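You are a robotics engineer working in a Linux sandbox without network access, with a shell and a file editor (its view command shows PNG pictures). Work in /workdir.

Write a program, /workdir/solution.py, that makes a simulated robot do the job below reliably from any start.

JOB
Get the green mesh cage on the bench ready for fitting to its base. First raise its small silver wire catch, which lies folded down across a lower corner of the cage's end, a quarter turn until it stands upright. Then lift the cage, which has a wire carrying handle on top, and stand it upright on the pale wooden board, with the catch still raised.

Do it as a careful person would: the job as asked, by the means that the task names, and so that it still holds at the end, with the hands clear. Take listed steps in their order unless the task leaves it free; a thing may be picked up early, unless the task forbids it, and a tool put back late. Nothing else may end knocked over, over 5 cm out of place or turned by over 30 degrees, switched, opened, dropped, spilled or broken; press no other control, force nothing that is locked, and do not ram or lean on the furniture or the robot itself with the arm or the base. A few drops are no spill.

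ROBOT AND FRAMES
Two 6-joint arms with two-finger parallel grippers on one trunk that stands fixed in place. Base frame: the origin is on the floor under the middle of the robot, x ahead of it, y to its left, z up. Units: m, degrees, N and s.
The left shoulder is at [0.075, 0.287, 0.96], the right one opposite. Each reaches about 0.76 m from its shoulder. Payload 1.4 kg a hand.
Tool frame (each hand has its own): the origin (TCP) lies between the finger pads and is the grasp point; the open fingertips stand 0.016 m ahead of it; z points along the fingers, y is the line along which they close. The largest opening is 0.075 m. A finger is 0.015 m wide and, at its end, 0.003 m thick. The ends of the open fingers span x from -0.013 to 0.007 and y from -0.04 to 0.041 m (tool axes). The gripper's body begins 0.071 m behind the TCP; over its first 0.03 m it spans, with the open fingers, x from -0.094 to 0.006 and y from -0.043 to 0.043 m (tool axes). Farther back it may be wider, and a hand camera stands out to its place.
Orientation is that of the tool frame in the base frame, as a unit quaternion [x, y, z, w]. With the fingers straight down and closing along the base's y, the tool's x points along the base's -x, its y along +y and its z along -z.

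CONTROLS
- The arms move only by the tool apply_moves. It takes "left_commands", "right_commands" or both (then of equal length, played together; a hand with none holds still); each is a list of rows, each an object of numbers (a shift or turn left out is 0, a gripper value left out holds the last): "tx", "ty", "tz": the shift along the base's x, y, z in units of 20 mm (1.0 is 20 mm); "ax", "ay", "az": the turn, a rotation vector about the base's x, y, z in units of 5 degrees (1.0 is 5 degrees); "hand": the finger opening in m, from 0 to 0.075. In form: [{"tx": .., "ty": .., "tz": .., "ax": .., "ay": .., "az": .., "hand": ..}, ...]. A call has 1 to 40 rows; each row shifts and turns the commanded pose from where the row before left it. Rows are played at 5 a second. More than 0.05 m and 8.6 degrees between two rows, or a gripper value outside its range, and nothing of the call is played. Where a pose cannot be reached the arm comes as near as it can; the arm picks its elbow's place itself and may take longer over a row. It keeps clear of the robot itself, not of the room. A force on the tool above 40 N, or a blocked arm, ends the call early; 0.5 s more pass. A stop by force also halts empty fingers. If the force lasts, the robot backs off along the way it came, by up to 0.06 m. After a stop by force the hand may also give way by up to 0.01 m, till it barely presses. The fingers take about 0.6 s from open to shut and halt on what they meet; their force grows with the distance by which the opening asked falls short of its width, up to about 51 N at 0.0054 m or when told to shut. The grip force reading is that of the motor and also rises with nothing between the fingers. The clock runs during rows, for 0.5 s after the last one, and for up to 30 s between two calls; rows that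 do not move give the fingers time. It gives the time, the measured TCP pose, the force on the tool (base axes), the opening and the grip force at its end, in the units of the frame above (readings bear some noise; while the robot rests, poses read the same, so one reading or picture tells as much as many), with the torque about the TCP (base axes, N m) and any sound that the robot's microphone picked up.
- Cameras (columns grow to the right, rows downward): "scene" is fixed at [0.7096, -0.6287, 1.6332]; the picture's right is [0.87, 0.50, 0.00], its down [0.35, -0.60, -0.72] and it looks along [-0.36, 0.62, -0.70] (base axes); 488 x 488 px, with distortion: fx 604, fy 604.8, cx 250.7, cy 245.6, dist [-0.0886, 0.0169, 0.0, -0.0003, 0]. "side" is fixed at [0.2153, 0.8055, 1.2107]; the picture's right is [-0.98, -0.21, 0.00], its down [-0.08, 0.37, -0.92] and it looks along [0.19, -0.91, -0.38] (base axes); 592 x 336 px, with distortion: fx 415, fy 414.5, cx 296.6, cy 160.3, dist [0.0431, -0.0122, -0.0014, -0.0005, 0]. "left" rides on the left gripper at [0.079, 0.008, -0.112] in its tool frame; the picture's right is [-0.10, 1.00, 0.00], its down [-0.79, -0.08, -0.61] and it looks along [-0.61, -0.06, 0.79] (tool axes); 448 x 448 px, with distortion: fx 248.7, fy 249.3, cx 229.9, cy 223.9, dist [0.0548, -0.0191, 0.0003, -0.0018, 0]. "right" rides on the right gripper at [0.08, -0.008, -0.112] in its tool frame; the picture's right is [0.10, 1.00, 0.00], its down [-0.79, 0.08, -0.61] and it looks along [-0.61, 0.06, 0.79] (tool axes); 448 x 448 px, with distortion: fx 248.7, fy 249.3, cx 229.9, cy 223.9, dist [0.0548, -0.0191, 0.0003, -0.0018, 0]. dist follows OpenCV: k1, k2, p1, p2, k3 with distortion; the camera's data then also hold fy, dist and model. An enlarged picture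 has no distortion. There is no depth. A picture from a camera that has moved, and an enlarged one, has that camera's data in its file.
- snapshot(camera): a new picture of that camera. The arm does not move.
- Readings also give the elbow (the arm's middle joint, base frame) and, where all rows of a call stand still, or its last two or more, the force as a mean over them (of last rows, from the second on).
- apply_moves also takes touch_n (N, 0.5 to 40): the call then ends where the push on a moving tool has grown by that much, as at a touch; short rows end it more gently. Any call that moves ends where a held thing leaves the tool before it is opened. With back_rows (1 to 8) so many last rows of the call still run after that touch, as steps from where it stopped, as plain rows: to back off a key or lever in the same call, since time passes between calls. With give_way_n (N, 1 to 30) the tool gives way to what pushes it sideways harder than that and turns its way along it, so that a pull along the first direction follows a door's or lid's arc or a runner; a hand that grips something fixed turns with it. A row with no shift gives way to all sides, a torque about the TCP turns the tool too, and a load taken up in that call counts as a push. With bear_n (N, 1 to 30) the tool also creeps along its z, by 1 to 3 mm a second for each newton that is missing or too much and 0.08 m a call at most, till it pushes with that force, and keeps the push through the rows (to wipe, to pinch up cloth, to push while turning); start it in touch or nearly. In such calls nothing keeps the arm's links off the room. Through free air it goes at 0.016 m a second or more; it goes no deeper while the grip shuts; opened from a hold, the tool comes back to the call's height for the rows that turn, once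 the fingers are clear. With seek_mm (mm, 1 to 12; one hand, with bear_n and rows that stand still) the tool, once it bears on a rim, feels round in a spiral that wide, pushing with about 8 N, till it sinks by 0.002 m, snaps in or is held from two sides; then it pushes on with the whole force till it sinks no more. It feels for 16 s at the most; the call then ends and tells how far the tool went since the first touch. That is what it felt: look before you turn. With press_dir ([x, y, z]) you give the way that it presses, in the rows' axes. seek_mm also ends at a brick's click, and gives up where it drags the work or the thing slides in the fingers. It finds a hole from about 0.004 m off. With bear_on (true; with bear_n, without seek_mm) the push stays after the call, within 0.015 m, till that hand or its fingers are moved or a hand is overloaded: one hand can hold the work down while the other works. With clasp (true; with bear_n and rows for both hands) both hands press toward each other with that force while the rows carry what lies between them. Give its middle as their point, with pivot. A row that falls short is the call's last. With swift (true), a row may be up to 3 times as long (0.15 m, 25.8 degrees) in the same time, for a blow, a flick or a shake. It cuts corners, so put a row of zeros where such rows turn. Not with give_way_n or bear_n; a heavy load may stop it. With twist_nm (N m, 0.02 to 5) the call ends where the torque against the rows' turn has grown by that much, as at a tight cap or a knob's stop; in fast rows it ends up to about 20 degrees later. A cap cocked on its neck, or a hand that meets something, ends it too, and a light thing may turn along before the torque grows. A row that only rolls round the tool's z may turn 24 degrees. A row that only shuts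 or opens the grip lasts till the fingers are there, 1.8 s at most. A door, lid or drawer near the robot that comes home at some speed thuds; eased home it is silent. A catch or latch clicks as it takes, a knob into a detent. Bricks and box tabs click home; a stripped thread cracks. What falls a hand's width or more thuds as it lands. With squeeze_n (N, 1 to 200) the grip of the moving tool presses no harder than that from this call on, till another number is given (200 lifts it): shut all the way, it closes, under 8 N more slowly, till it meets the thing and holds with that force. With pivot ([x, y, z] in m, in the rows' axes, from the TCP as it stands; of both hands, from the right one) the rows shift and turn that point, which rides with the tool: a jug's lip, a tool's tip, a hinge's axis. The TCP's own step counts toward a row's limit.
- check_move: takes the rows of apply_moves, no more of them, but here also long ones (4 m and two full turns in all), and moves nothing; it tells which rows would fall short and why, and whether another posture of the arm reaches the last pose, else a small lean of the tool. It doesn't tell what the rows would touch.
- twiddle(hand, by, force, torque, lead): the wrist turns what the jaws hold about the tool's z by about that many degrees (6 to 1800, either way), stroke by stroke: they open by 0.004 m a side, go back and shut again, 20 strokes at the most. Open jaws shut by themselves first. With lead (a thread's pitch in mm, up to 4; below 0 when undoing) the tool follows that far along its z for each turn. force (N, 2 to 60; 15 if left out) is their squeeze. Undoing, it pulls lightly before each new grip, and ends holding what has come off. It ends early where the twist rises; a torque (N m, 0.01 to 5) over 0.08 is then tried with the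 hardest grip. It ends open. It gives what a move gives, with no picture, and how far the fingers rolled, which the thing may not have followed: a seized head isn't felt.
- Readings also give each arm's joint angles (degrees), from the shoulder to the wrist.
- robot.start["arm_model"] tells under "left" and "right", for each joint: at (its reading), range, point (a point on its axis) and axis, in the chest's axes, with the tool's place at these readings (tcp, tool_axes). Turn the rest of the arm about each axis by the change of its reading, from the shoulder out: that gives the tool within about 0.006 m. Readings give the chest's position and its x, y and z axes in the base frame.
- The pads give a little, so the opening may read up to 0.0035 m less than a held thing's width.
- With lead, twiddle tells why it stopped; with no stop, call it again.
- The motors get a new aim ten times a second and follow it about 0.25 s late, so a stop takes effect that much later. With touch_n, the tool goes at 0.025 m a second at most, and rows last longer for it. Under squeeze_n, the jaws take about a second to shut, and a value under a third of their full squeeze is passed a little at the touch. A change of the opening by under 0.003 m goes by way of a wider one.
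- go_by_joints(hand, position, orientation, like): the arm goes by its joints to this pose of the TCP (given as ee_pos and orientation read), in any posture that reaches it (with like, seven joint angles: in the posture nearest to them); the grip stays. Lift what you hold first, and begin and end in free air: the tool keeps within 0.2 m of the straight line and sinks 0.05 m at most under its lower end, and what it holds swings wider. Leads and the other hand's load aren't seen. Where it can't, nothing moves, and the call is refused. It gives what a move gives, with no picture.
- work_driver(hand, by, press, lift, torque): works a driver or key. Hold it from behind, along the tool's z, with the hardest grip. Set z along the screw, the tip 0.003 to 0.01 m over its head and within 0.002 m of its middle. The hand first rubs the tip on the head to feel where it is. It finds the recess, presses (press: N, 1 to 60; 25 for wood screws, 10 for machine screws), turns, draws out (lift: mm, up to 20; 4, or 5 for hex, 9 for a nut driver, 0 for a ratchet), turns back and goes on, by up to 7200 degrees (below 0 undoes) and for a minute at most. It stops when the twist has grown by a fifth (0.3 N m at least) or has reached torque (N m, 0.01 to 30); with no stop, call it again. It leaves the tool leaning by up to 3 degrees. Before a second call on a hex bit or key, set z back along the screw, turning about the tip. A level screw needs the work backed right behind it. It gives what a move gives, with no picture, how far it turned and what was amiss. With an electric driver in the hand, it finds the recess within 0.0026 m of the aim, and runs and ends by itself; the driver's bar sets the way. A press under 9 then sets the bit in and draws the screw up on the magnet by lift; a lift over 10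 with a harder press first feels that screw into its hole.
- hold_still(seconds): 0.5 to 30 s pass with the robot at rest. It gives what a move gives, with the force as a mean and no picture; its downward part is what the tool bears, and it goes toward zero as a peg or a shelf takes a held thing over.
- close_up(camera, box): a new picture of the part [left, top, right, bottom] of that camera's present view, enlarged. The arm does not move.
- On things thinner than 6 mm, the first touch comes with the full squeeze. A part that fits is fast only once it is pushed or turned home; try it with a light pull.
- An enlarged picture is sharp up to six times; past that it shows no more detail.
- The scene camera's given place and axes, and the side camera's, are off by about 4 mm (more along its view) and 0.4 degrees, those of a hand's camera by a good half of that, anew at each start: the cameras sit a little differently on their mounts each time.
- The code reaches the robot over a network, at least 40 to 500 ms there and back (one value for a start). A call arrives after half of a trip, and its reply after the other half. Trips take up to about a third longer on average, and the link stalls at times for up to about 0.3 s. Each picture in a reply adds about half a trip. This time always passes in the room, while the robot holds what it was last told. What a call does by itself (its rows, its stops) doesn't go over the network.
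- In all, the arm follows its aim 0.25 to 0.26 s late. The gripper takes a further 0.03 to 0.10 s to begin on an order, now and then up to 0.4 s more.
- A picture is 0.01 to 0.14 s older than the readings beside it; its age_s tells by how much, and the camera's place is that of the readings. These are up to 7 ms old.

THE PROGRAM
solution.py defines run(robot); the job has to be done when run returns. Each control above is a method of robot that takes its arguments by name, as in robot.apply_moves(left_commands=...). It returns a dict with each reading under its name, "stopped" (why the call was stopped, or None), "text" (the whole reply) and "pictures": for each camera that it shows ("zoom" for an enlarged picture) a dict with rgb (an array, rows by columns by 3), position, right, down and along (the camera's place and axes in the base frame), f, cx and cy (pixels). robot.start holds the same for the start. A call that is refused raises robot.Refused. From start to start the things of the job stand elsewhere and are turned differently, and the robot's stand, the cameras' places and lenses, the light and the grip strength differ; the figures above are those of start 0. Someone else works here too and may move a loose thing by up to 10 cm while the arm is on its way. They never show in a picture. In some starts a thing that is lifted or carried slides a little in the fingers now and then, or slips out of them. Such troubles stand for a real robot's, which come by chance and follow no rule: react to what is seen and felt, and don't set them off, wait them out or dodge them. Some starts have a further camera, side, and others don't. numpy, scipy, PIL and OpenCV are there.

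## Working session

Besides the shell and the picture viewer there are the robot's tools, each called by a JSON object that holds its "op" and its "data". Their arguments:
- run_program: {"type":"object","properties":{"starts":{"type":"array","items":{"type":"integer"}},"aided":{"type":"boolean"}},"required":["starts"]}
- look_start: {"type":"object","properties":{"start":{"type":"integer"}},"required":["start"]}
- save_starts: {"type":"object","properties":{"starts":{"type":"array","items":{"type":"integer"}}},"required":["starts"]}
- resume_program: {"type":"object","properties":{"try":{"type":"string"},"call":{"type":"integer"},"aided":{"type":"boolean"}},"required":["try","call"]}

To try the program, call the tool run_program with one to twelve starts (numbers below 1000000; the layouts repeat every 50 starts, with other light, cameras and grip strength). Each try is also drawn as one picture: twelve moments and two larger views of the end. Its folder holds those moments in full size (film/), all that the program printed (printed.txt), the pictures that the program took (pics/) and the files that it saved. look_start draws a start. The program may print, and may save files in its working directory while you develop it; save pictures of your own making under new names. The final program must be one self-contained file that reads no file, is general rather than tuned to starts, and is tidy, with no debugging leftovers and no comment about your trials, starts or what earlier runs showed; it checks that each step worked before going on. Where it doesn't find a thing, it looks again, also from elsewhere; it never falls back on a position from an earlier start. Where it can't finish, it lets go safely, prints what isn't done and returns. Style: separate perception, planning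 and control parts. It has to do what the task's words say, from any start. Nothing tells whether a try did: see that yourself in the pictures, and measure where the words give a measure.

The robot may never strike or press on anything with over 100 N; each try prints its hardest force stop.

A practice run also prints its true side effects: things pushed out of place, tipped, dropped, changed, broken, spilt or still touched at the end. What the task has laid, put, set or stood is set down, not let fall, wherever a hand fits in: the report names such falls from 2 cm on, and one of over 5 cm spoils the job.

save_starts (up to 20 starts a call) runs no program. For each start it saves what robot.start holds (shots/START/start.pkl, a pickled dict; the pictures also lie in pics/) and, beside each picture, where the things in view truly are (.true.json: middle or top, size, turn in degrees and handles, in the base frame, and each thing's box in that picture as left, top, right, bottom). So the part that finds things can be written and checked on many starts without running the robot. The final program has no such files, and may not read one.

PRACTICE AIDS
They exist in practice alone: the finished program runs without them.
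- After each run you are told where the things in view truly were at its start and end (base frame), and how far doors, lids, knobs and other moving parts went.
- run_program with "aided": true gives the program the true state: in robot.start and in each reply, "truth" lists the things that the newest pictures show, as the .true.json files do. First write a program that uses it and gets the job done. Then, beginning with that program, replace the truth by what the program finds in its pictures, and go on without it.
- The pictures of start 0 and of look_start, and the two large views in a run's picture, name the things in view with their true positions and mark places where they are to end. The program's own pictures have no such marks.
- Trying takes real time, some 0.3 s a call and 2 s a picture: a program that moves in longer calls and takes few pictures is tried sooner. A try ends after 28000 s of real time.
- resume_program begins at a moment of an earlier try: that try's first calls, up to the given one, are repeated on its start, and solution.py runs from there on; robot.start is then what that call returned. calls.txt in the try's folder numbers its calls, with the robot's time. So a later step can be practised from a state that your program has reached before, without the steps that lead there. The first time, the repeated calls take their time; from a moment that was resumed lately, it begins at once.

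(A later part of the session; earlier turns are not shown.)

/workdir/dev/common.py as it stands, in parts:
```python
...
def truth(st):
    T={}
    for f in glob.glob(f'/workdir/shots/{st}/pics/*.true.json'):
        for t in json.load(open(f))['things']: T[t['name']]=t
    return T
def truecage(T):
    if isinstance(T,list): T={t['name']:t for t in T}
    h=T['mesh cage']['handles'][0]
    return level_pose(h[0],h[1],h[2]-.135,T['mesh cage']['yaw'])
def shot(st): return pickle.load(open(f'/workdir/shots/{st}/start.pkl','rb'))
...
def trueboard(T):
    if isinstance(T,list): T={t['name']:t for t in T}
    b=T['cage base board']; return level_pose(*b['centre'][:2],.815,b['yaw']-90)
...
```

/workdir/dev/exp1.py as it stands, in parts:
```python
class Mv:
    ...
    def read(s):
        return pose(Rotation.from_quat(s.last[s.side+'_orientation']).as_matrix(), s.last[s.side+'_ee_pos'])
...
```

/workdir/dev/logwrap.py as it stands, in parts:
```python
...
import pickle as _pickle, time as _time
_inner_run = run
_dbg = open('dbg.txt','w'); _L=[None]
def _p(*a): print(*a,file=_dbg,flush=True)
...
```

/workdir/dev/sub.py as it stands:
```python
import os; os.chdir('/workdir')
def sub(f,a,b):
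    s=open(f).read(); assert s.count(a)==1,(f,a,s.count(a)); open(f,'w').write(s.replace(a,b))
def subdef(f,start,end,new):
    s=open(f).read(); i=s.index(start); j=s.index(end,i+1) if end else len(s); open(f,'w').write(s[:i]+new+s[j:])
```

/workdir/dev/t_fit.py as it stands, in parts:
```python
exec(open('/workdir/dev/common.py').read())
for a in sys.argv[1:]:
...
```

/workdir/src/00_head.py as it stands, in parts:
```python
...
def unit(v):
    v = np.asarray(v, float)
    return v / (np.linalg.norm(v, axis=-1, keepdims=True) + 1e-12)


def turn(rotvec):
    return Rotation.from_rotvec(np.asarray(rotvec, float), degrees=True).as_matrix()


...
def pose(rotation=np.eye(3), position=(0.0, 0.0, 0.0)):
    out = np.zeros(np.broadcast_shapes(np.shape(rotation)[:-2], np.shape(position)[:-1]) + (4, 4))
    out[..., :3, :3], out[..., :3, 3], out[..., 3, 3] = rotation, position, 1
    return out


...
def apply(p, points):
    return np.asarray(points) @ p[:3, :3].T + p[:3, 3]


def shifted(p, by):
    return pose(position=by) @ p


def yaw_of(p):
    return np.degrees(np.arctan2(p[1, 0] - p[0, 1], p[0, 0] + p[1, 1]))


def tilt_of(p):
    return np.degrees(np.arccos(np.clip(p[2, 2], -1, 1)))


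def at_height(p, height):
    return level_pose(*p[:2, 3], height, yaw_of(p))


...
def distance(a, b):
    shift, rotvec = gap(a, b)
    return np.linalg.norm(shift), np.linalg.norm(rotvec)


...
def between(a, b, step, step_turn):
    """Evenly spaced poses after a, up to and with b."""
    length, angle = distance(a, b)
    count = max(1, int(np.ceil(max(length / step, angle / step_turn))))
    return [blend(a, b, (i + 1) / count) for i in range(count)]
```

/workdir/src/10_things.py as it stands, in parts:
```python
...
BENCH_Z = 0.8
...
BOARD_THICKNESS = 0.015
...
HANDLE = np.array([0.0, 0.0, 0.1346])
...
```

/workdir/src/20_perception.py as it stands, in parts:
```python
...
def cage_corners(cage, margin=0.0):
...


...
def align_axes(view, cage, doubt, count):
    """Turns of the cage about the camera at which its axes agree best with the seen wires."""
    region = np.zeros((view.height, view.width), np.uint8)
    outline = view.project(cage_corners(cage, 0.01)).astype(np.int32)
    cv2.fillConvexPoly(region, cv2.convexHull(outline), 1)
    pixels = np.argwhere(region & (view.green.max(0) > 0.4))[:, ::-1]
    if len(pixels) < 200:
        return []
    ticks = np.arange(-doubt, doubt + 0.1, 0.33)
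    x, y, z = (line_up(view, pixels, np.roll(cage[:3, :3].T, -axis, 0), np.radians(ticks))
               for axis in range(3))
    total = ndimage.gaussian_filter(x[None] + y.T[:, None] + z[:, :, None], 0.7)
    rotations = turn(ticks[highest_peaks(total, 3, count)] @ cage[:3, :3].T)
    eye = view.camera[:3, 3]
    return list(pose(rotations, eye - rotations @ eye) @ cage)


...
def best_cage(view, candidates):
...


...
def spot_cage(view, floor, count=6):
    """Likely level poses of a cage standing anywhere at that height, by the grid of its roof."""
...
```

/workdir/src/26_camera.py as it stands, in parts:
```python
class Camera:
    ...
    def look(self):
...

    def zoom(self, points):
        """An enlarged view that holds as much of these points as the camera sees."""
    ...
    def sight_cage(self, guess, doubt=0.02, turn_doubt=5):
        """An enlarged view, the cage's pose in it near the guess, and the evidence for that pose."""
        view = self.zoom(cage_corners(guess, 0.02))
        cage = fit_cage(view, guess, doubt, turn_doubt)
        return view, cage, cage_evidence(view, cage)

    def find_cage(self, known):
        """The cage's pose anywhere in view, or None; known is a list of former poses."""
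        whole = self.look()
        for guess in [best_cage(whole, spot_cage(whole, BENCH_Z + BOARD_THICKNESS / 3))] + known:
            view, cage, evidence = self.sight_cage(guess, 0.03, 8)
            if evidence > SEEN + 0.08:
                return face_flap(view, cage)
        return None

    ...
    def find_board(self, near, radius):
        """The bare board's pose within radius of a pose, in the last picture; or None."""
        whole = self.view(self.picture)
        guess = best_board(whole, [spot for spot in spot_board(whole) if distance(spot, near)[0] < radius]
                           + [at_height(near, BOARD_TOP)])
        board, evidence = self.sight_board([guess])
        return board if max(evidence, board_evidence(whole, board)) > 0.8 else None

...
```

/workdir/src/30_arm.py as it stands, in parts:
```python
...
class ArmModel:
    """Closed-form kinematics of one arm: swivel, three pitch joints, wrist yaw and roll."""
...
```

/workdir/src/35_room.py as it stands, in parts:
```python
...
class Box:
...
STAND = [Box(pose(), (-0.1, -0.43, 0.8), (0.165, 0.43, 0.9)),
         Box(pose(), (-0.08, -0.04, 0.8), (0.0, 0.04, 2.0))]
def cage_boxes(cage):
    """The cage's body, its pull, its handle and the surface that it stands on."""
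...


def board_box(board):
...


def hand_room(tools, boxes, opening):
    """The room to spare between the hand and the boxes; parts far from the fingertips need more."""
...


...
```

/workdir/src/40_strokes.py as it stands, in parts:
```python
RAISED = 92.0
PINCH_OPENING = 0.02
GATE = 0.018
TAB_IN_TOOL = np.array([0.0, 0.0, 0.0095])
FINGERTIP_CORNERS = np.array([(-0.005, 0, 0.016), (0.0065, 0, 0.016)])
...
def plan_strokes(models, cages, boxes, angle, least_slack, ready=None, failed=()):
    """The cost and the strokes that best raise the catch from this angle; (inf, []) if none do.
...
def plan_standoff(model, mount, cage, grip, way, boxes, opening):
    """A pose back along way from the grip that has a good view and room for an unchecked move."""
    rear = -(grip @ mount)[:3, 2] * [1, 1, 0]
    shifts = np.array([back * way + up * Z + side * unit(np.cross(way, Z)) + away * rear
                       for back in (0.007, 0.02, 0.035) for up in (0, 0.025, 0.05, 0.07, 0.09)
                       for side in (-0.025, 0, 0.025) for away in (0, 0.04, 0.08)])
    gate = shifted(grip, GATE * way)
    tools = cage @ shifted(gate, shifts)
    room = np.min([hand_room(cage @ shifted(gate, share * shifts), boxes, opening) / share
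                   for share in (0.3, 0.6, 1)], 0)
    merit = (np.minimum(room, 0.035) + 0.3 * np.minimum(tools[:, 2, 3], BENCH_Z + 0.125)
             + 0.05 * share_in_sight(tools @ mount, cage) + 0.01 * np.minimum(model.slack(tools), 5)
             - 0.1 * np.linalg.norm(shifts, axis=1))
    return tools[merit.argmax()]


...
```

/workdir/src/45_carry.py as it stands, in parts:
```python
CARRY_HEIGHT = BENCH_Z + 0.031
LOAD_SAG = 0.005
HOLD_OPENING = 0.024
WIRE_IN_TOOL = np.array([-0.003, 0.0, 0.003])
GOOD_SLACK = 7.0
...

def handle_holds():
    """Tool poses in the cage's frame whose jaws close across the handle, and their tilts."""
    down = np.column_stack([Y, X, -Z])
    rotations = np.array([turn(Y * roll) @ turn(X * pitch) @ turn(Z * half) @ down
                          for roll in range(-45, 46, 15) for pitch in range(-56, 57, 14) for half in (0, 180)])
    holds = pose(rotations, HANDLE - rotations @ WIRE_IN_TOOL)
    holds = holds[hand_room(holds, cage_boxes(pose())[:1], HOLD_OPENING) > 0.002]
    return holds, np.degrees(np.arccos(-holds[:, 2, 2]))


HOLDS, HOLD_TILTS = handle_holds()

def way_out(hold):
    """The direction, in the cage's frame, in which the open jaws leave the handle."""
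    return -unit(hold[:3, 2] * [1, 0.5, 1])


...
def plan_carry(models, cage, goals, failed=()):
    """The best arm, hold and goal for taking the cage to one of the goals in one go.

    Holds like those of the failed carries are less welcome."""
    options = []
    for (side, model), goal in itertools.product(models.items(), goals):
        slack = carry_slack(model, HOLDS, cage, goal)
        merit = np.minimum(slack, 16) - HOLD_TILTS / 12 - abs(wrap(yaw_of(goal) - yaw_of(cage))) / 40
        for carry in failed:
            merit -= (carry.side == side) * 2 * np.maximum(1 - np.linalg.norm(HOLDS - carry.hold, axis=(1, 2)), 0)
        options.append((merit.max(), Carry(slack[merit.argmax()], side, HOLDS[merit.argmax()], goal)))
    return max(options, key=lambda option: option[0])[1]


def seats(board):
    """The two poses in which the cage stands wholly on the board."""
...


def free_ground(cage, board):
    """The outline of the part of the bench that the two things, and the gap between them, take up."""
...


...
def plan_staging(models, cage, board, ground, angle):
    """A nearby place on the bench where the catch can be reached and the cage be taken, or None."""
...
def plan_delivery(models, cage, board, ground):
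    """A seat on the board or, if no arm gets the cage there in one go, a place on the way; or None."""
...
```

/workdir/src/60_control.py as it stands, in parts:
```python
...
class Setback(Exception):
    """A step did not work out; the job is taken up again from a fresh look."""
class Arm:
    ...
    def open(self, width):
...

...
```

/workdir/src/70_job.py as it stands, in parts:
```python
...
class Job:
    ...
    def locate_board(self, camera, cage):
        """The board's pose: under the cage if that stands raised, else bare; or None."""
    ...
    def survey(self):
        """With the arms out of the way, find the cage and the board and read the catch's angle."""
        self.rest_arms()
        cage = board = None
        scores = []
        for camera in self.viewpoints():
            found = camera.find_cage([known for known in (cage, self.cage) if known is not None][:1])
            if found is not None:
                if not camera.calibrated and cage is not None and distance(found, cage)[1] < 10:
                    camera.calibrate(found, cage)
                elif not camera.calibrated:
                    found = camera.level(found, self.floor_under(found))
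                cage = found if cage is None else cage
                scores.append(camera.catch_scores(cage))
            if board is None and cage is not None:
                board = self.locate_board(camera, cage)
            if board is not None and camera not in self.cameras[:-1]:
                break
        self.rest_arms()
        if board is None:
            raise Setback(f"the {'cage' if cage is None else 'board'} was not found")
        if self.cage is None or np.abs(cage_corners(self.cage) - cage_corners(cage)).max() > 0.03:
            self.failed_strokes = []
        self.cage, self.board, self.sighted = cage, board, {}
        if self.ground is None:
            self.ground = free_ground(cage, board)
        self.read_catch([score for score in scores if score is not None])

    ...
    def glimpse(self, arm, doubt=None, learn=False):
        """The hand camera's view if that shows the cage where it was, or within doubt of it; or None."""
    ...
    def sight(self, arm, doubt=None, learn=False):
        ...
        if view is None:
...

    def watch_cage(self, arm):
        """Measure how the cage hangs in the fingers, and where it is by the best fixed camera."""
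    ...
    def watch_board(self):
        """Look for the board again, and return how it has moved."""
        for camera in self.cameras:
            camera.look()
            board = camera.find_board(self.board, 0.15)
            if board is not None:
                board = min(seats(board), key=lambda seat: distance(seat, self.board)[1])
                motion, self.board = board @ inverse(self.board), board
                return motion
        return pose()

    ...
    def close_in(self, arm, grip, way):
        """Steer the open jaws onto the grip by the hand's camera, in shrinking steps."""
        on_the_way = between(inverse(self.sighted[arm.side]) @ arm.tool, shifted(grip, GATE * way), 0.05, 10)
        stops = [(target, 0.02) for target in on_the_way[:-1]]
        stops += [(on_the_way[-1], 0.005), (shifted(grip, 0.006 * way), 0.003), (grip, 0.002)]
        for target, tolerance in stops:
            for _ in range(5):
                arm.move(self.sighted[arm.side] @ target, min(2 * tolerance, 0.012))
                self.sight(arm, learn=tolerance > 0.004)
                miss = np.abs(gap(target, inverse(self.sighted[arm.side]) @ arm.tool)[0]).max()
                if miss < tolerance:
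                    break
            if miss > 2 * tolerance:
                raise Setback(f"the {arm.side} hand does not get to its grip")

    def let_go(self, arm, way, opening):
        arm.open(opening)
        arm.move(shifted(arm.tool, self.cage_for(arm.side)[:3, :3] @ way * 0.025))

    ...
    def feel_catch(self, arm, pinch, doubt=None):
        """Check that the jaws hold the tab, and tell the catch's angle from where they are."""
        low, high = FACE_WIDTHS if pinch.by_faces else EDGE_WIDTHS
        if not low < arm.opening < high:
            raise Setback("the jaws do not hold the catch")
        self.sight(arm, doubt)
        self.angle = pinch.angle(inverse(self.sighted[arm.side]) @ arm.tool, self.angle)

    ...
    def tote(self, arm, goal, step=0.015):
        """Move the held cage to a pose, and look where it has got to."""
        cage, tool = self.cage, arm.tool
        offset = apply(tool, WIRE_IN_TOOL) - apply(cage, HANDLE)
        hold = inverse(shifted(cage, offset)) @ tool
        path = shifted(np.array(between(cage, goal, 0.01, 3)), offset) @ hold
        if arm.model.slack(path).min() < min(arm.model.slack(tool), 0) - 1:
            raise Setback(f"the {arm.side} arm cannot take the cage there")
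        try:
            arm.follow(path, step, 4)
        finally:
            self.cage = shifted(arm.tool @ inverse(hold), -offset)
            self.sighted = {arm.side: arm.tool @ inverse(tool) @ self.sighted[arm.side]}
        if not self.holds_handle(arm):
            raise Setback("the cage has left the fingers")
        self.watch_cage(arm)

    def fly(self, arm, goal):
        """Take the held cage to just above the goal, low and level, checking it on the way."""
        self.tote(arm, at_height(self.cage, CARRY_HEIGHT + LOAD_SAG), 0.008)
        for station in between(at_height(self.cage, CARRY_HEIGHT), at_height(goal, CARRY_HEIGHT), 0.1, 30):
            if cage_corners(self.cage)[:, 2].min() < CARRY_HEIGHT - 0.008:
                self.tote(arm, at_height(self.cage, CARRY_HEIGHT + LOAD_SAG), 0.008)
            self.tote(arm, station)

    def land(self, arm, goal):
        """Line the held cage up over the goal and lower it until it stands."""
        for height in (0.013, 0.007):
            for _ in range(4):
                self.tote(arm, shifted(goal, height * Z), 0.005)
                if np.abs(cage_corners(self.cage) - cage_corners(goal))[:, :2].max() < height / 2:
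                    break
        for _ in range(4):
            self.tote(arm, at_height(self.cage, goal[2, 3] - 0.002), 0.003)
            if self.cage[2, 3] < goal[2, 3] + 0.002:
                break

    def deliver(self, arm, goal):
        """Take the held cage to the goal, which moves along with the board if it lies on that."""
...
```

View /tmp/a.png

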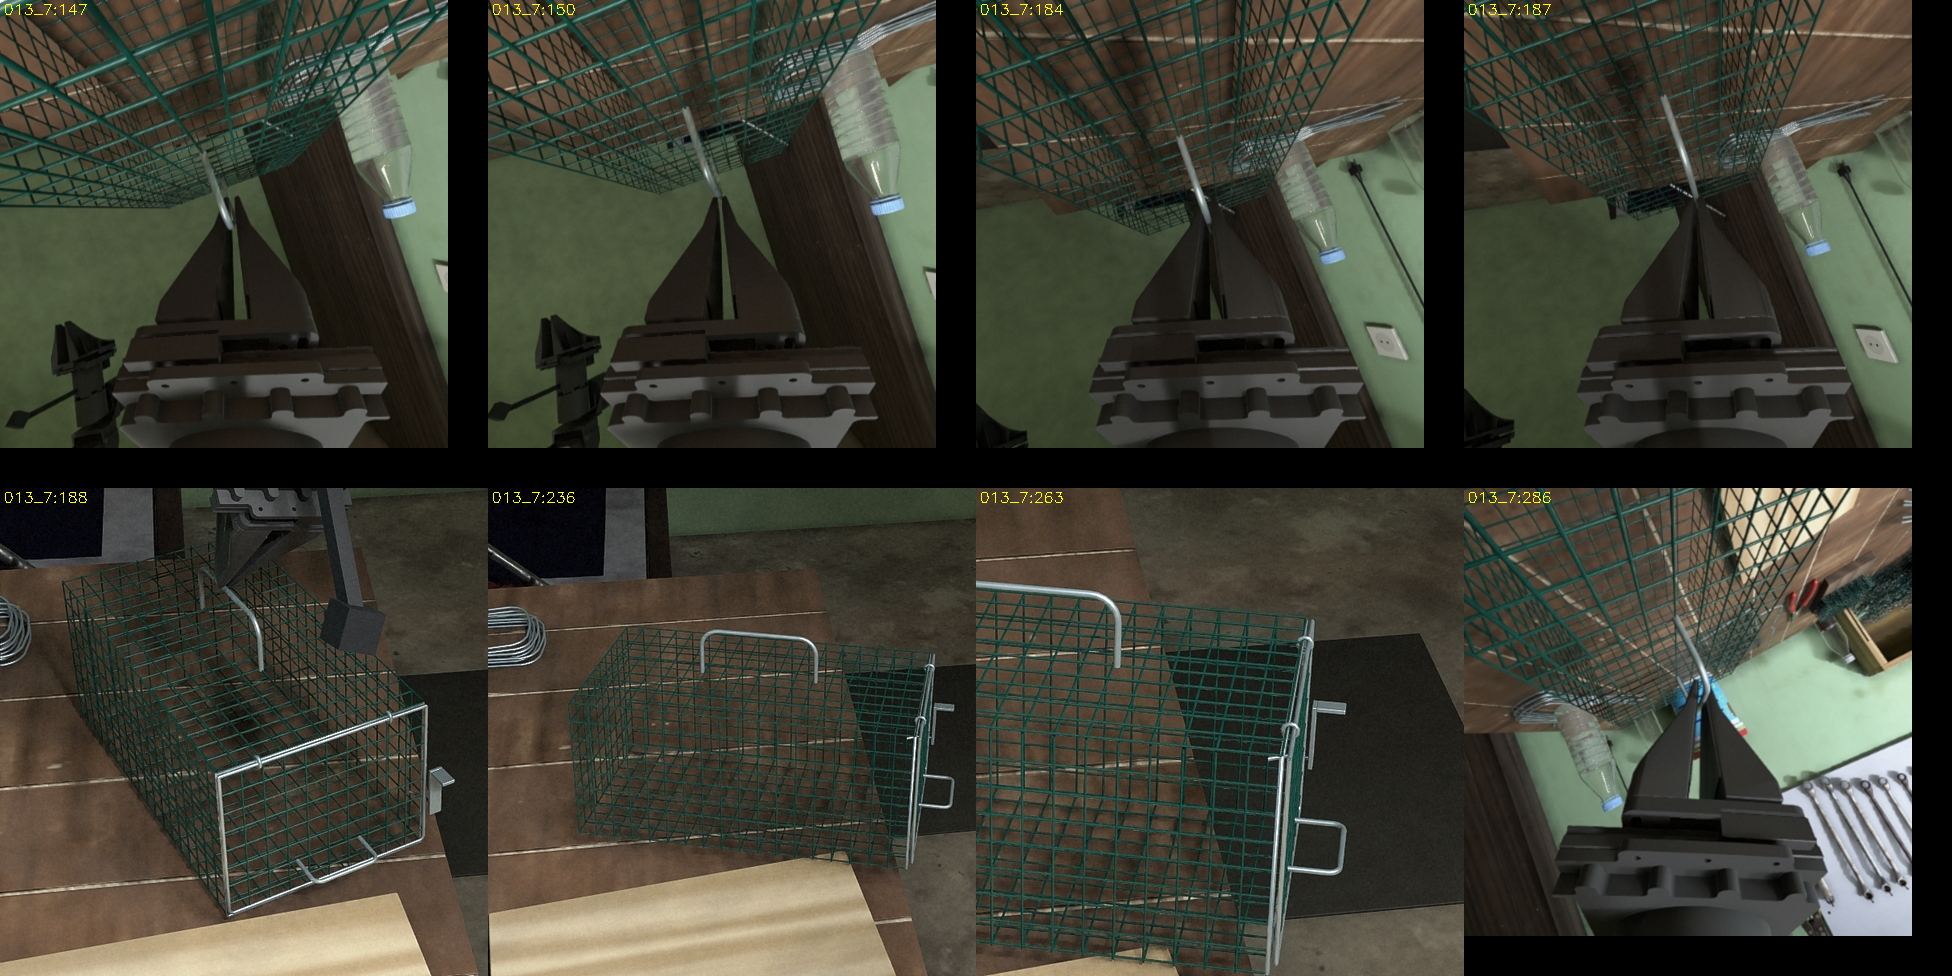

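```bash
cd /workdir && python - <<'E'
exec(open('/workdir/dev/sub.py').read())
f='src/20_perception.py'
sub(f,'"""Turns of the cage about the camera at which','"""Turns of the cage about its near side at which')
sub(f,'''    eye = view.camera[:3, 3]
    return list(pose(rotations, eye - rotations @ eye) @ cage)''','''    middle = cage_corners(cage).mean(0)
    pivot = middle + 0.08 * unit(view.camera[:3, 3] - middle)
    return list(pose(rotations, pivot - rotations @ pivot) @ cage)''')
f='src/26_camera.py'
sub(f,'view = self.zoom(cage_corners(guess, 0.02))','view = self.zoom(cage_corners(guess, max(0.02, 0.7 * doubt)))')
sub(f,'''        for guess in [best_cage(whole, spot_cage(whole, BENCH_Z + BOARD_THICKNESS / 3))] + known:
            view, cage, evidence = self.sight_cage(guess, 0.03, 8)
''','''        guesses = [best_cage(whole, spot_cage(whole, BENCH_Z + BOARD_THICKNESS / 3))] + known
        for doubts, guess in itertools.product(((0.03, 8), (0.06, 22)), guesses):
            view, cage, evidence = self.sight_cage(guess, *doubts)
''')
sub(f,'''within radius of a pose, in the last picture; or None."""
        whole = self.view(self.picture)''','''within radius of a pose, or None."""
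        whole = self.look()''')
f='src/45_carry.py'
sub(f,'np.array([-0.003, 0.0, 0.003])','np.array([-0.008, 0.0, -0.005])')
sub(f,'''    holds = holds[hand_room(holds, cage_boxes(pose())[:1], HOLD_OPENING) > 0.002]
''','''    legs = [Box(pose(position=way * 0.055 * Y), (-0.004, -0.02, 0.1), (0.004, 0.02, 0.132)) for way in (-1, 1)]
    holds = holds[(hand_room(holds, cage_boxes(pose())[:1], HOLD_OPENING) > 0) & (hand_room(holds, legs, 0) > 0)]
''')
sub('src/40_strokes.py','GATE = 0.018\n','')
sub('src/40_strokes.py','gate = shifted(grip, GATE * way)','gate = shifted(grip, way)')
sub('src/40_strokes.py','back * way + up * Z + side','back * unit(way) + up * Z + side')
sub('src/40_strokes.py','PINCH_OPENING = 0.02\n','PINCH_OPENING = 0.02\nOFF_TAB = -0.018 * Y\n')
sub(f,'''    """The direction, in the cage's frame, in which the open jaws leave the handle."""
    return -unit(hold[:3, 2] * [1, 0.5, 1])''','''    """The shift, in the cage's frame, by which the open jaws come off the handle."""
    return -0.03 * unit(hold[:3, 2] * [1, 0.3, 1])''')
f='src/70_job.py'
sub(f,'shifted(grip, GATE * way)','shifted(grip, way)')
sub(f,'shifted(grip, 0.006 * way)','shifted(grip, way / 3)')
sub(f,'@ way * 0.025','@ way * 1.4')
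s=open(f).read().replace(', -Y',', OFF_TAB'); open(f,'w').write(s)
sub(f,'''            if board is None and cage is not None:
                board = self.locate_board(camera, cage)
''','''            for witness in dict.fromkeys([camera] + self.cameras):
                if board is None and cage is not None and witness.calibrated:
                    board = self.locate_board(witness, cage)
''')
sub(f,'''            camera.look()
''','')
sub(f,'''        self.sight(arm, doubt)
        self.angle = pinch''','''        if self.glimpse(arm, doubt):
            self.angle = pinch''')
sub(f,'offset = apply(tool, WIRE_IN_TOOL) - apply(cage, HANDLE)','offset = apply(self.sighted[arm.side], HANDLE) - apply(cage, HANDLE)')
subdef(f,'    def fly(self','    def land(','''    def lift(self, arm):
        """Raise the held cage, level, until it would clear the board."""
        for _ in range(4):
            if cage_corners(self.cage)[:, 2].min() > CARRY_HEIGHT - 0.009:
                return
            self.tote(arm, at_height(self.cage, CARRY_HEIGHT + LOAD_SAG), 0.008)

    def fly(self, arm, goal):
        """Take the held cage to just above the goal, checking it on the way."""
        if np.abs(cage_corners(self.cage) - cage_corners(goal))[:, :2].max() > 0.02:
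            for station in between(at_height(self.cage, CARRY_HEIGHT), at_height(goal, CARRY_HEIGHT), 0.1, 30):
                self.lift(arm)
                self.tote(arm, station)

''')
sub(f,'''            self.watch_cage(arm)
            self.deliver(arm, goal)''','''            self.watch_cage(arm)
            self.lift(arm)
            if distance(self.sighted[arm.side] @ plan.hold, arm.tool)[0] > 0.012:
                raise Setback("the handle has slid toward the fingertips")
            self.deliver(arm, goal)''')
sub('dev/logwrap.py',"_inner_run = run\n","_inner_run = run; np.set_printoptions(suppress=True)\n")
E
cat > dev/t_plan2.py <<'E'
exec(open('/workdir/dev/common.py').read())
print(len(HOLDS), sorted({(round(np.degrees(np.arcsin(h[2,1]))),round(np.degrees(np.arctan2(-h[2,0],-h[2,2])))) for h in HOLDS if h[2,1]>=-1e-6}))
for st in range(20):
    s=shot(st); T=truth(st); c=truecage(T); c[2,3]=.8; b=trueboard(T); M={k:ArmModel(s,k) for k in ('left','right')}; g=free_ground(c,b); out=f'{st} ({c[0,3]:.2f},{c[1,3]:.2f},{yaw_of(c):.0f})'; t=time.time()
    def ps(c): return plan_strokes(M,dict.fromkeys(M,c),STAND+[board_box(b)],0.0,4.5)[1]
    def cs(c,goal): p=plan_carry(M,c,[goal]); return f' -> ({goal[0,3]:.2f},{goal[1,3]:.2f},{yaw_of(goal):.0f}) {p.side[0]} sl{p.slack:.0f} t{180-tilt_of(p.hold):.0f}'
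    if not ps(c):
        goal=plan_staging(M,c,b,g,0.0); out+=cs(c,goal); c=goal
    out+=' '+str([(x.side[0],x.pinch.skew,x.pinch.pitch,round(x.end)) for x in ps(c)]).replace(' ','').replace("'",'')
    for k in range(3):
        goal=plan_delivery(M,c,b,g); out+=cs(c,goal); c=goal
        if min(distance(c,x)[1]+distance(c,x)[0] for x in seats(b))<1e-3: break
    print(out,f'{time.time()-t:.0f}s')
E
python dev/t_plan2.py
```

```text
64 [(0, -42), (0, -28), (0, -14), (0, 0), (0, 14), (0, 28), (0, 42), (0, 56), (15, -28), (15, -14), (15, 0), (15, 14), (15, 56), (30, -28), (30, -14), (30, 0), (45, -14), (45, 0), (45, 14), (45, 56)]
0 (0.54,-0.09,-77) [(r,0,40,56),(r,-90,40,92)] -> (0.48,0.25,1) r sl17 t67 0s
1 (0.41,-0.12,-9) [(r,0,50,20),(r,-76,63,92)] -> (0.43,0.23,-17) l sl18 t45 0s
2 (0.39,-0.05,3) [(r,0,50,20),(r,-76,63,92)] -> (0.46,0.30,1) l sl24 t20 0s
3 (0.46,-0.11,77) -> (0.51,-0.09,-178) r sl21 t56 [(l,0,40,61),(l,-90,33,92)] -> (0.36,0.18,-171) l sl19 t47 2s
4 (0.38,-0.17,177) [(l,0,40,51),(l,-90,33,92)] -> (0.43,0.10,178) r sl19 t42 0s
5 (0.53,-0.07,-78) [(r,0,40,56),(r,-90,40,92)] -> (0.45,0.15,-78) l sl20 t47 0s
6 (0.47,0.00,-67) [(r,0,40,56),(r,-90,40,92)] -> (0.44,0.25,8) l sl16 t30 0s
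7 (0.51,-0.10,93) -> (0.49,-0.12,-177) r sl18 t42 [(l,0,40,56),(l,-90,33,92)] -> (0.52,0.12,-83) l sl30 t57 1s
8 (0.44,-0.03,-89) -> (0.49,-0.01,-59) r sl16 t28 [(r,0,40,61),(r,-90,40,92)] -> (0.36,0.20,-5) l sl19 t30 1s
9 (0.53,-0.11,-74) [(r,0,40,56),(r,-90,40,92)] -> (0.41,0.15,-30) r sl20 t42 0s
10 (0.38,-0.10,-1) [(r,0,63,20),(r,-76,63,92)] -> (0.45,0.16,2) l sl26 t42 0s
11 (0.46,-0.01,-70) -> (0.46,0.02,-55) r sl19 t28 [(r,0,40,61),(r,-90,40,92)] -> (0.43,0.32,17) l sl16 t20 1s
12 (0.54,-0.09,27) -> (0.56,-0.09,-48) r sl6 t47 [(r,0,40,51),(r,-90,33,92)] -> (0.48,0.14,-90) l sl18 t47 1s
13 (0.47,-0.14,-132) [(r,0,77,41),(l,-76,26,92)] -> (0.54,0.10,-83) l sl34 t56 0s
14 (0.43,-0.14,-106) -> (0.46,-0.09,179) l sl26 t56 [(l,0,40,56),(l,-90,33,92)] -> (0.54,0.16,-85) l sl26 t56 3s
15 (0.48,-0.20,5) -> (0.48,-0.20,-160) r sl5 t14 [(l,0,40,51),(l,-90,26,92)] -> (0.43,0.21,-176) l sl28 t67 2s
16 (0.51,-0.17,-155) [(l,0,40,51),(l,-90,26,92)] -> (0.54,0.10,-77) l sl17 t57 0s
17 (0.53,-0.09,-56) [(r,0,40,56),(r,-90,40,92)] -> (0.52,0.15,-90) l sl29 t47 0s
18 (0.49,-0.07,-118) [(r,0,85,51),(r,-76,63,92)] -> (0.57,0.17,-99) l sl24 t42 0s
19 (0.42,-0.18,-91) -> (0.45,-0.13,179) r sl7 t0 [(l,0,40,51),(l,-90,33,92)] -> (0.42,0.14,106) r sl33 t56 3s
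```

```bash
cd /workdir && python - <<'E'
exec(open('/workdir/dev/sub.py').read())
f='src/45_carry.py'
subdef(f,'def handle_holds','HOLDS, HOLD_TILTS','''def handle_hold(roll, pitch, half):
    """The tool's pose in the cage's frame with the handle's straight part deep between its jaws."""
    upright = turn(X * pitch) @ np.column_stack([-Y, -X, -Z])
    position = -upright @ WIRE_IN_TOOL
    position[2] = max(position[2], -0.022 - (FINGERTIP_CORNERS @ upright[2]).min())
    return pose(turn(Y * roll) @ turn(Z * half), HANDLE) @ pose(upright, position)


''')
sub(f,'HOLDS, HOLD_TILTS = handle_holds()','''HOLDS = np.array([handle_hold(roll, pitch, half) for roll in range(-45, 46, 15)
                  for pitch in (-22, -11, 0, 14, 28, 42, 56) for half in (0, 180)])
HOLDS = HOLDS[hand_room(HOLDS, cage_boxes(pose())[:1], HOLD_OPENING) > 0.001]
HOLD_TILTS = np.degrees(np.arccos(-HOLDS[:, 2, 2]))''')
E
python dev/t_plan2.py | cut -c1-330
```

```text
98 [(0, -22), (0, -11), (0, 0), (0, 14), (0, 28), (0, 42), (0, 56), (15, -22), (15, -11), (15, 0), (15, 14), (15, 28), (15, 42), (15, 56), (30, -22), (30, -11), (30, 0), (30, 14), (30, 28), (30, 42), (30, 56), (45, -22), (45, -11), (45, 0), (45, 14), (45, 28), (45, 42), (45, 56)]
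0 (0.54,-0.09,-77) [(r,0,40,56),(r,-90,40,92)] -> (0.48,0.25,1) r sl17 t67 0s
1 (0.41,-0.12,-9) [(r,0,50,20),(r,-76,63,92)] -> (0.43,0.23,-17) l sl17 t33 0s
2 (0.39,-0.05,3) [(r,0,50,20),(r,-76,63,92)] -> (0.46,0.30,1) l sl24 t20 0s
3 (0.46,-0.11,77) -> (0.51,-0.09,-178) r sl18 t31 [(l,0,40,61),(l,-90,33,92)] -> (0.36,0.18,-171) r sl25 t40 2s
4 (0.38,-0.17,177) [(l,0,40,51),(l,-90,33,92)] -> (0.43,0.10,178) r sl16 t31 0s
5 (0.53,-0.07,-78) [(r,0,40,56),(r,-90,40,92)] -> (0.45,0.15,-78) r sl16 t44 0s
6 (0.47,0.00,-67) [(r,0,40,56),(r,-90,40,92)] -> (0.44,0.25,8) l sl16 t30 0s
7 (0.51,-0.10,93) -> (0.49,-0.12,-177) r sl17 t42 [(l,0,40,56),(l,-90,33,92)] -> (0.52,0.12,-83) l sl24 t50 1s
8 (0.44,-0.03,-89) -> (0.49,-0.01,-59) r sl17 t31 [(r,0,40,61),(r,-90,40,92)] -> (0.36,0.20,-5) l sl19 t30 1s
9 (0.53,-0.11,-74) [(r,0,40,56),(r,-90,40,92)] -> (0.41,0.15,-30) r sl20 t42 0s
10 (0.38,-0.10,-1) [(r,0,63,20),(r,-76,63,92)] -> (0.45,0.16,2) l sl29 t31 0s
11 (0.46,-0.01,-70) -> (0.46,0.02,-55) r sl18 t28 [(r,0,40,61),(r,-90,40,92)] -> (0.43,0.32,17) l sl18 t26 1s
12 (0.54,-0.09,27) -> (0.56,-0.09,-63) r sl14 t51 [(r,0,40,56),(r,-90,40,92)] -> (0.48,0.14,-90) r sl26 t50 1s
13 (0.47,-0.14,-132) [(r,0,77,41),(l,-76,26,92)] -> (0.54,0.10,-83) r sl19 t50 0s
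14 (0.43,-0.14,-106) -> (0.46,-0.09,179) l sl26 t56 [(l,0,40,56),(l,-90,33,92)] -> (0.54,0.16,-85) l sl26 t44 2s
15 (0.48,-0.20,5) -> (0.48,-0.20,-160) r sl5 t14 [(l,0,40,51),(l,-90,26,92)] -> (0.43,0.21,-176) l sl22 t61 2s
16 (0.51,-0.17,-155) [(l,0,40,51),(l,-90,26,92)] -> (0.54,0.10,-77) r sl16 t50 0s
17 (0.53,-0.09,-56) [(r,0,40,56),(r,-90,40,92)] -> (0.52,0.15,-90) l sl29 t47 0s
18 (0.49,-0.07,-118) [(r,0,85,51),(r,-76,63,92)] -> (0.57,0.17,-99) l sl24 t42 0s
19 (0.42,-0.18,-91) -> (0.45,-0.13,-166) r sl16 t20 [(l,0,40,51),(l,-90,33,92)] -> (0.42,0.14,-74) l sl24 t44 3s
```

```bash
cd /workdir && sed -i 's|- HOLD_TILTS / 12 -|- (HOLD_TILTS / 27) ** 2 -|' src/45_carry.py && cat src/*.py dev/logwrap.py > solution.py && python -c "import solution" && rm -f dbg.txt
```

```text
(no output)
```

{"op": "run_program", "data": {"starts": [7,11,12,13,14,15,18,19], "aided": true}}

```text
start 7: the program ran to its end; ended at 421 s after 227 calls; force stops 0; side effects: none; picture: runs/014_start7/film.png
truly, at the start (base frame, m): green cage catch middle [0.633, -0.038, 0.83], turned to -0.0 degrees (shut 0.0, open 90.0); mesh cage middle [0.514, -0.092, 0.869], turned 93.0 degrees; cage base board middle [0.522, 0.125, 0.807], turned 7.0 degrees; green cage flap middle [0.63, -0.091, 0.852], turned to -0.0 degrees (shut 0.0, open 230.0)
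truly, at the end (base frame, m): green cage catch middle [0.408, 0.043, 0.861], turned to 90.0 degrees (shut 0.0, open 90.0); mesh cage middle [0.52, 0.122, 0.884], turned -83.0 degrees; cage base board middle [0.522, 0.125, 0.807], turned 7.0 degrees
truly, parts that move: green cage catch turns from 0 (shut) to 90 (open) degrees: -0 at the start, -0 to 90 on the way, 90 at the end; green cage flap turns from 0 (shut) to 230 (open) degrees: -0 at the start, -0 to 4 on the way, 0.4 at the end; long-nose pliers handle turns from 0 (shut) to 30 (open) degrees: 0 at the start, 0 to 0 on the way, 0 at the end
The catch is out of reach where the cage stands; turning the cage to face an arm.
Setback: the left hand does not get to its grip.
Done: the catch is raised and the cage stands on the board.

start 11: the program ran to its end; ended at 842 s after 307 calls; force stops 0; side effects: none; picture: runs/014_start11/film.png
truly, at the start (base frame, m): green cage catch middle [0.363, -0.097, 0.83], turned to -0.0 degrees (shut 0.0, open 90.0); mesh cage middle [0.46, -0.01, 0.869], turned -70.0 degrees; cage base board middle [0.426, 0.318, 0.807], turned 107.0 degrees; green cage flap middle [0.35, -0.046, 0.852], turned to -0.0 degrees (shut 0.0, open 230.0)
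truly, at the end (base frame, m): green cage catch middle [0.527, 0.221, 0.861], turned to 90.0 degrees (shut 0.0, open 90.0); mesh cage middle [0.429, 0.317, 0.884], turned 17.0 degrees; cage base board middle [0.426, 0.318, 0.807], turned 107.0 degrees
truly, parts that move: green cage catch turns from 0 (shut) to 90 (open) degrees: -0 at the start, -0 to 90 on the way, 90 at the end; green cage flap turns from 0 (shut) to 230 (open) degrees: -0 at the start, -0 to 0.3 on the way, -0 at the end; long-nose pliers handle turns from 0 (shut) to 30 (open) degrees: 0 at the start, 0 to 0 on the way, 0 at the end
The catch is out of reach where the cage stands; turning the cage to face an arm.
Setback: the right hand does not get to its grip.
Setback: the right hand's camera does not see the cage where it should be.
Setback: the right hand's camera does not see the cage where it should be.
Setback: the right hand's camera does not see the cage where it should be.
The catch is out of reach where the cage stands; turning the cage to face an arm.
Setback: the left hand's camera does not see the cage where it should be.
Done: the catch is raised and the cage stands on the board.

start 12: the program ran to its end; ended at 342 s after 195 calls; force stops 0; side effects: none; picture: runs/014_start12/film.png
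truly, at the start (base frame, m): green cage catch middle [0.639, -0.173, 0.83], turned to -0.0 degrees (shut 0.0, open 90.0); mesh cage middle [0.54, -0.087, 0.869], turned 27.0 degrees; cage base board middle [0.48, 0.14, 0.807], turned 0.0 degrees; green cage flap middle [0.59, -0.192, 0.852], turned to -0.0 degrees (shut 0.0, open 230.0); bottle cap middle [0.689, -0.331, 0.995], turned -70.0 degrees
truly, at the end (base frame, m): green cage catch middle [0.359, 0.073, 0.861], turned to 90.0 degrees (shut 0.0, open 90.0); mesh cage middle [0.48, 0.139, 0.884], turned -90.0 degrees; cage base board middle [0.48, 0.14, 0.807], turned 0.0 degrees
truly, parts that move: green cage catch turns from 0 (shut) to 90 (open) degrees: -0 at the start, -0 to 90 on the way, 90 at the end; green cage flap turns from 0 (shut) to 230 (open) degrees: -0 at the start, -0 to 0.3 on the way, -0 at the end; long-nose pliers handle turns from 0 (shut) to 30 (open) degrees: 0 at the start, 0 to 0 on the way, 0 at the end
The catch is out of reach where the cage stands; turning the cage to face an arm.
Setback: the cage is not where it was.
The catch is out of reach where the cage stands; turning the cage to face an arm.
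Done: the catch is raised and the cage stands on the board.

start 13: the program ran to its end; ended at 254 s after 120 calls; force stops 0; side effects: none; picture: runs/014_start13/film.png
truly, at the start (base frame, m): green cage catch middle [0.348, -0.097, 0.83], turned to -0.0 degrees (shut 0.0, open 90.0); mesh cage middle [0.47, -0.143, 0.869], turned -132.0 degrees; cage base board middle [0.535, 0.102, 0.807], turned 7.0 degrees; green cage flap middle [0.387, -0.063, 0.852], turned to -0.0 degrees (shut 0.0, open 230.0)
truly, at the end (base frame, m): green cage catch middle [0.422, 0.021, 0.861], turned to 90.0 degrees (shut 0.0, open 90.0); mesh cage middle [0.534, 0.101, 0.884], turned -83.0 degrees; cage base board middle [0.535, 0.102, 0.807], turned 7.0 degrees
truly, parts that move: green cage catch turns from 0 (shut) to 90 (open) degrees: -0 at the start, -0 to 90 on the way, 90 at the end; green cage flap turns from 0 (shut) to 230 (open) degrees: -0 at the start, -0 to 0.5 on the way, 0.5 at the end; long-nose pliers handle turns from 0 (shut) to 30 (open) degrees: 0 at the start, 0 to 0 on the way, 0 at the end; row of wire tips turns from 0 (shut) to 120 (open) degrees: -0 at the start, -0 to -0 on the way, -0 at the end; row of wire tips turns from 0 (shut) to 120 (open) degrees: -0 at the start, -0 to -0 on the way, -0 at the end; row of wire tips turns from 0 (shut) to 120 (open) degrees: -0 at the start, -0 to -0 on the way, -0 at the end; row of wire tips turns from 0 (shut) to 120 (open) degrees: -0 at the start, -0 to -0 on the way, -0 at the end; row of wire tips turns from 0 (shut) to 120 (open) degrees: -0 at the start, -0 to -0 on the way, -0 at the end
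Done: the catch is raised and the cage stands on the board.

start 14: the program ran to its end; ended at 1101 s after 298 calls; force stops 0; side effects: none; picture: runs/014_start14/film.png
truly, at the start (base frame, m): green cage catch middle [0.301, -0.16, 0.83], turned to -0.0 degrees (shut 0.0, open 90.0); mesh cage middle [0.431, -0.146, 0.869], turned -106.0 degrees; cage base board middle [0.537, 0.157, 0.807], turned -175.0 degrees; green cage flap middle [0.32, -0.112, 0.852], turned to -0.0 degrees (shut 0.0, open 230.0); bottle cap middle [0.689, -0.281, 0.995], turned -70.0 degrees; water bottle middle [0.689, -0.281, 0.899], turned -70.0 degrees; wire frame middle [0.713, -0.281, 0.808], turned -92.0 degrees; wire frame middle [0.717, -0.28, 0.812], turned -92.0 degrees; wire frame middle [0.713, -0.277, 0.801], turned -91.0 degrees; wire frame middle [0.721, -0.277, 0.81], turned -84.0 degrees; wire frame middle [0.723, -0.272, 0.814], turned -84.0 degrees; wire frame middle [0.718, -0.282, 0.805], turned -91.0 degrees; wire frame middle [0.72, -0.27, 0.803], turned -84.0 degrees; wire frame middle [0.725, -0.278, 0.807], turned -84.0 degrees
truly, at the end (base frame, m): green cage catch middle [0.45, 0.029, 0.83], turned to -0.0 degrees (shut 0.0, open 90.0); mesh cage middle [0.522, -0.079, 0.869], turned -168.0 degrees; cage base board middle [0.537, 0.157, 0.807], turned -175.0 degrees
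truly, parts that move: green cage catch turns from 0 (shut) to 90 (open) degrees: -0 at the start, -0 to -0 on the way, -0 at the end; green cage flap turns from 0 (shut) to 230 (open) degrees: -0 at the start, -0 to 0.1 on the way, -0 at the end; long-nose pliers handle turns from 0 (shut) to 30 (open) degrees: 0 at the start, 0 to 0 on the way, 0 at the end
The catch is out of reach where the cage stands; turning the cage to face an arm.
Setback: the left hand's camera does not see the cage where it should be.
Setback: the catch is out of reach.
Setback: the catch is out of reach.
Setback: the catch is out of reach.
Setback: the catch is out of reach.
Setback: the catch is out of reach.
Setback: the catch is out of reach.
Setback: the catch is out of reach.
Setback: the catch is out of reach.
Setback: the catch is out of reach.
Setback: the catch is out of reach.
Setback: the catch is out of reach.
Setback: the catch is out of reach.
Setback: the catch is out of reach.
Setback: the catch is out of reach.
Not done: the catch is not raised and the cage does not stand on the board.

start 15: the program ran to its end; ended at 506 s after 236 calls; force stops 0; side effects: none; picture: runs/014_start15/film.png
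truly, at the start (base frame, m): green cage catch middle [0.544, -0.322, 0.83], turned to -0.0 degrees (shut 0.0, open 90.0); mesh cage middle [0.486, -0.205, 0.869], turned 5.0 degrees; cage base board middle [0.431, 0.213, 0.807], turned -86.0 degrees; green cage flap middle [0.491, -0.321, 0.852], turned to -0.0 degrees (shut 0.0, open 230.0)
truly, at the end (base frame, m): green cage catch middle [0.354, 0.333, 0.861], turned to 90.0 degrees (shut 0.0, open 90.0); mesh cage middle [0.426, 0.216, 0.884], turned -177.0 degrees; cage base board middle [0.431, 0.213, 0.807], turned -86.0 degrees; green cage flap middle [0.423, 0.332, 0.867], turned to 0.0 degrees (shut 0.0, open 230.0)
truly, parts that move: green cage catch turns from 0 (shut) to 90 (open) degrees: -0 at the start, -0 to 90 on the way, 90 at the end; green cage flap turns from 0 (shut) to 230 (open) degrees: -0 at the start, -0 to 2.8 on the way, 0 at the end; long-nose pliers handle turns from 0 (shut) to 30 (open) degrees: 0 at the start, 0 to 0 on the way, 0 at the end; row of wire tips turns from 0 (shut) to 120 (open) degrees: -0 at the start, -0 to -0 on the way, -0 at the end; row of wire tips turns from 0 (shut) to 120 (open) degrees: -0 at the start, -0 to -0 on the way, -0 at the end; row of wire tips turns from 0 (shut) to 120 (open) degrees: -0 at the start, -0 to -0 on the way, -0 at the end
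The catch is out of reach where the cage stands; turning the cage to face an arm.
Setback: the right hand's camera does not see the cage where it should be.
The catch is out of reach where the cage stands; turning the cage to face an arm.
Setback: the right arm stopped: stopped in row 9 (right hand): the held thing left the tool; the commanded pose is now the measured one.
The catch is out of reach where the cage stands; turning the cage to face an arm.
Done: the catch is raised and the cage stands on the board.

start 18: the program ran to its end; ended at 329 s after 157 calls; force stops 0; side effects: none; picture: runs/014_start18/film.png
truly, at the start (base frame, m): green cage catch middle [0.356, -0.052, 0.83], turned to -0.0 degrees (shut 0.0, open 90.0); mesh cage middle [0.485, -0.067, 0.869], turned -118.0 degrees; cage base board middle [0.57, 0.169, 0.807], turned 171.0 degrees; green cage flap middle [0.385, -0.009, 0.852], turned to -0.0 degrees (shut 0.0, open 230.0)
truly, at the end (base frame, m): green cage catch middle [0.439, 0.121, 0.861], turned to 90.0 degrees (shut 0.0, open 90.0); mesh cage middle [0.568, 0.166, 0.884], turned -99.0 degrees; cage base board middle [0.57, 0.169, 0.807], turned 171.0 degrees
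truly, parts that move: green cage catch turns from 0 (shut) to 90 (open) degrees: -0 at the start, -0 to 90 on the way, 90 at the end; green cage flap turns from 0 (shut) to 230 (open) degrees: -0 at the start, -0 to 1.9 on the way, 0.1 at the end; long-nose pliers handle turns from 0 (shut) to 30 (open) degrees: 0 at the start, 0 to 0 on the way, 0 at the end
Setback: the left hand does not get to its grip.
Done: the catch is raised and the cage stands on the board.

start 19: the program ran to its end; ended at 371 s after 193 calls; force stops 0; side effects: none; picture: runs/014_start19/film.png
truly, at the start (base frame, m): green cage catch middle [0.299, -0.228, 0.83], turned to -0.0 degrees (shut 0.0, open 90.0); mesh cage middle [0.421, -0.182, 0.869], turned -91.0 degrees; cage base board middle [0.425, 0.138, 0.807], turned -164.0 degrees; green cage flap middle [0.305, -0.176, 0.852], turned to -0.0 degrees (shut 0.0, open 230.0); bottle cap middle [0.689, -0.331, 0.995], turned -70.0 degrees; water bottle middle [0.689, -0.331, 0.899], turned -70.0 degrees; wire frame middle [0.713, -0.331, 0.808], turned -92.0 degrees; wire frame middle [0.717, -0.33, 0.812], turned -92.0 degrees; wire frame middle [0.713, -0.327, 0.801], turned -91.0 degrees; wire frame middle [0.721, -0.327, 0.81], turned -84.0 degrees; wire frame middle [0.723, -0.322, 0.814], turned -84.0 degrees; wire frame middle [0.718, -0.332, 0.805], turned -91.0 degrees; wire frame middle [0.72, -0.32, 0.803], turned -84.0 degrees; wire frame middle [0.725, -0.328, 0.807], turned -84.0 degrees
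truly, at the end (base frame, m): green cage catch middle [0.325, 0.038, 0.861], turned to 90.0 degrees (shut 0.0, open 90.0); mesh cage middle [0.424, 0.132, 0.884], turned -74.0 degrees; cage base board middle [0.425, 0.138, 0.807], turned -164.0 degrees
truly, parts that move: green cage catch turns from 0 (shut) to 90 (open) degrees: -0 at the start, -0 to 90 on the way, 90 at the end; green cage flap turns from 0 (shut) to 230 (open) degrees: -0 at the start, -0 to 0.5 on the way, 0.3 at the end; long-nose pliers handle turns from 0 (shut) to 30 (open) degrees: 0 at the start, 0 to 0 on the way, 0 at the end
The catch is out of reach where the cage stands; turning the cage to face an arm.
Done: the catch is raised and the cage stands on the board.
```

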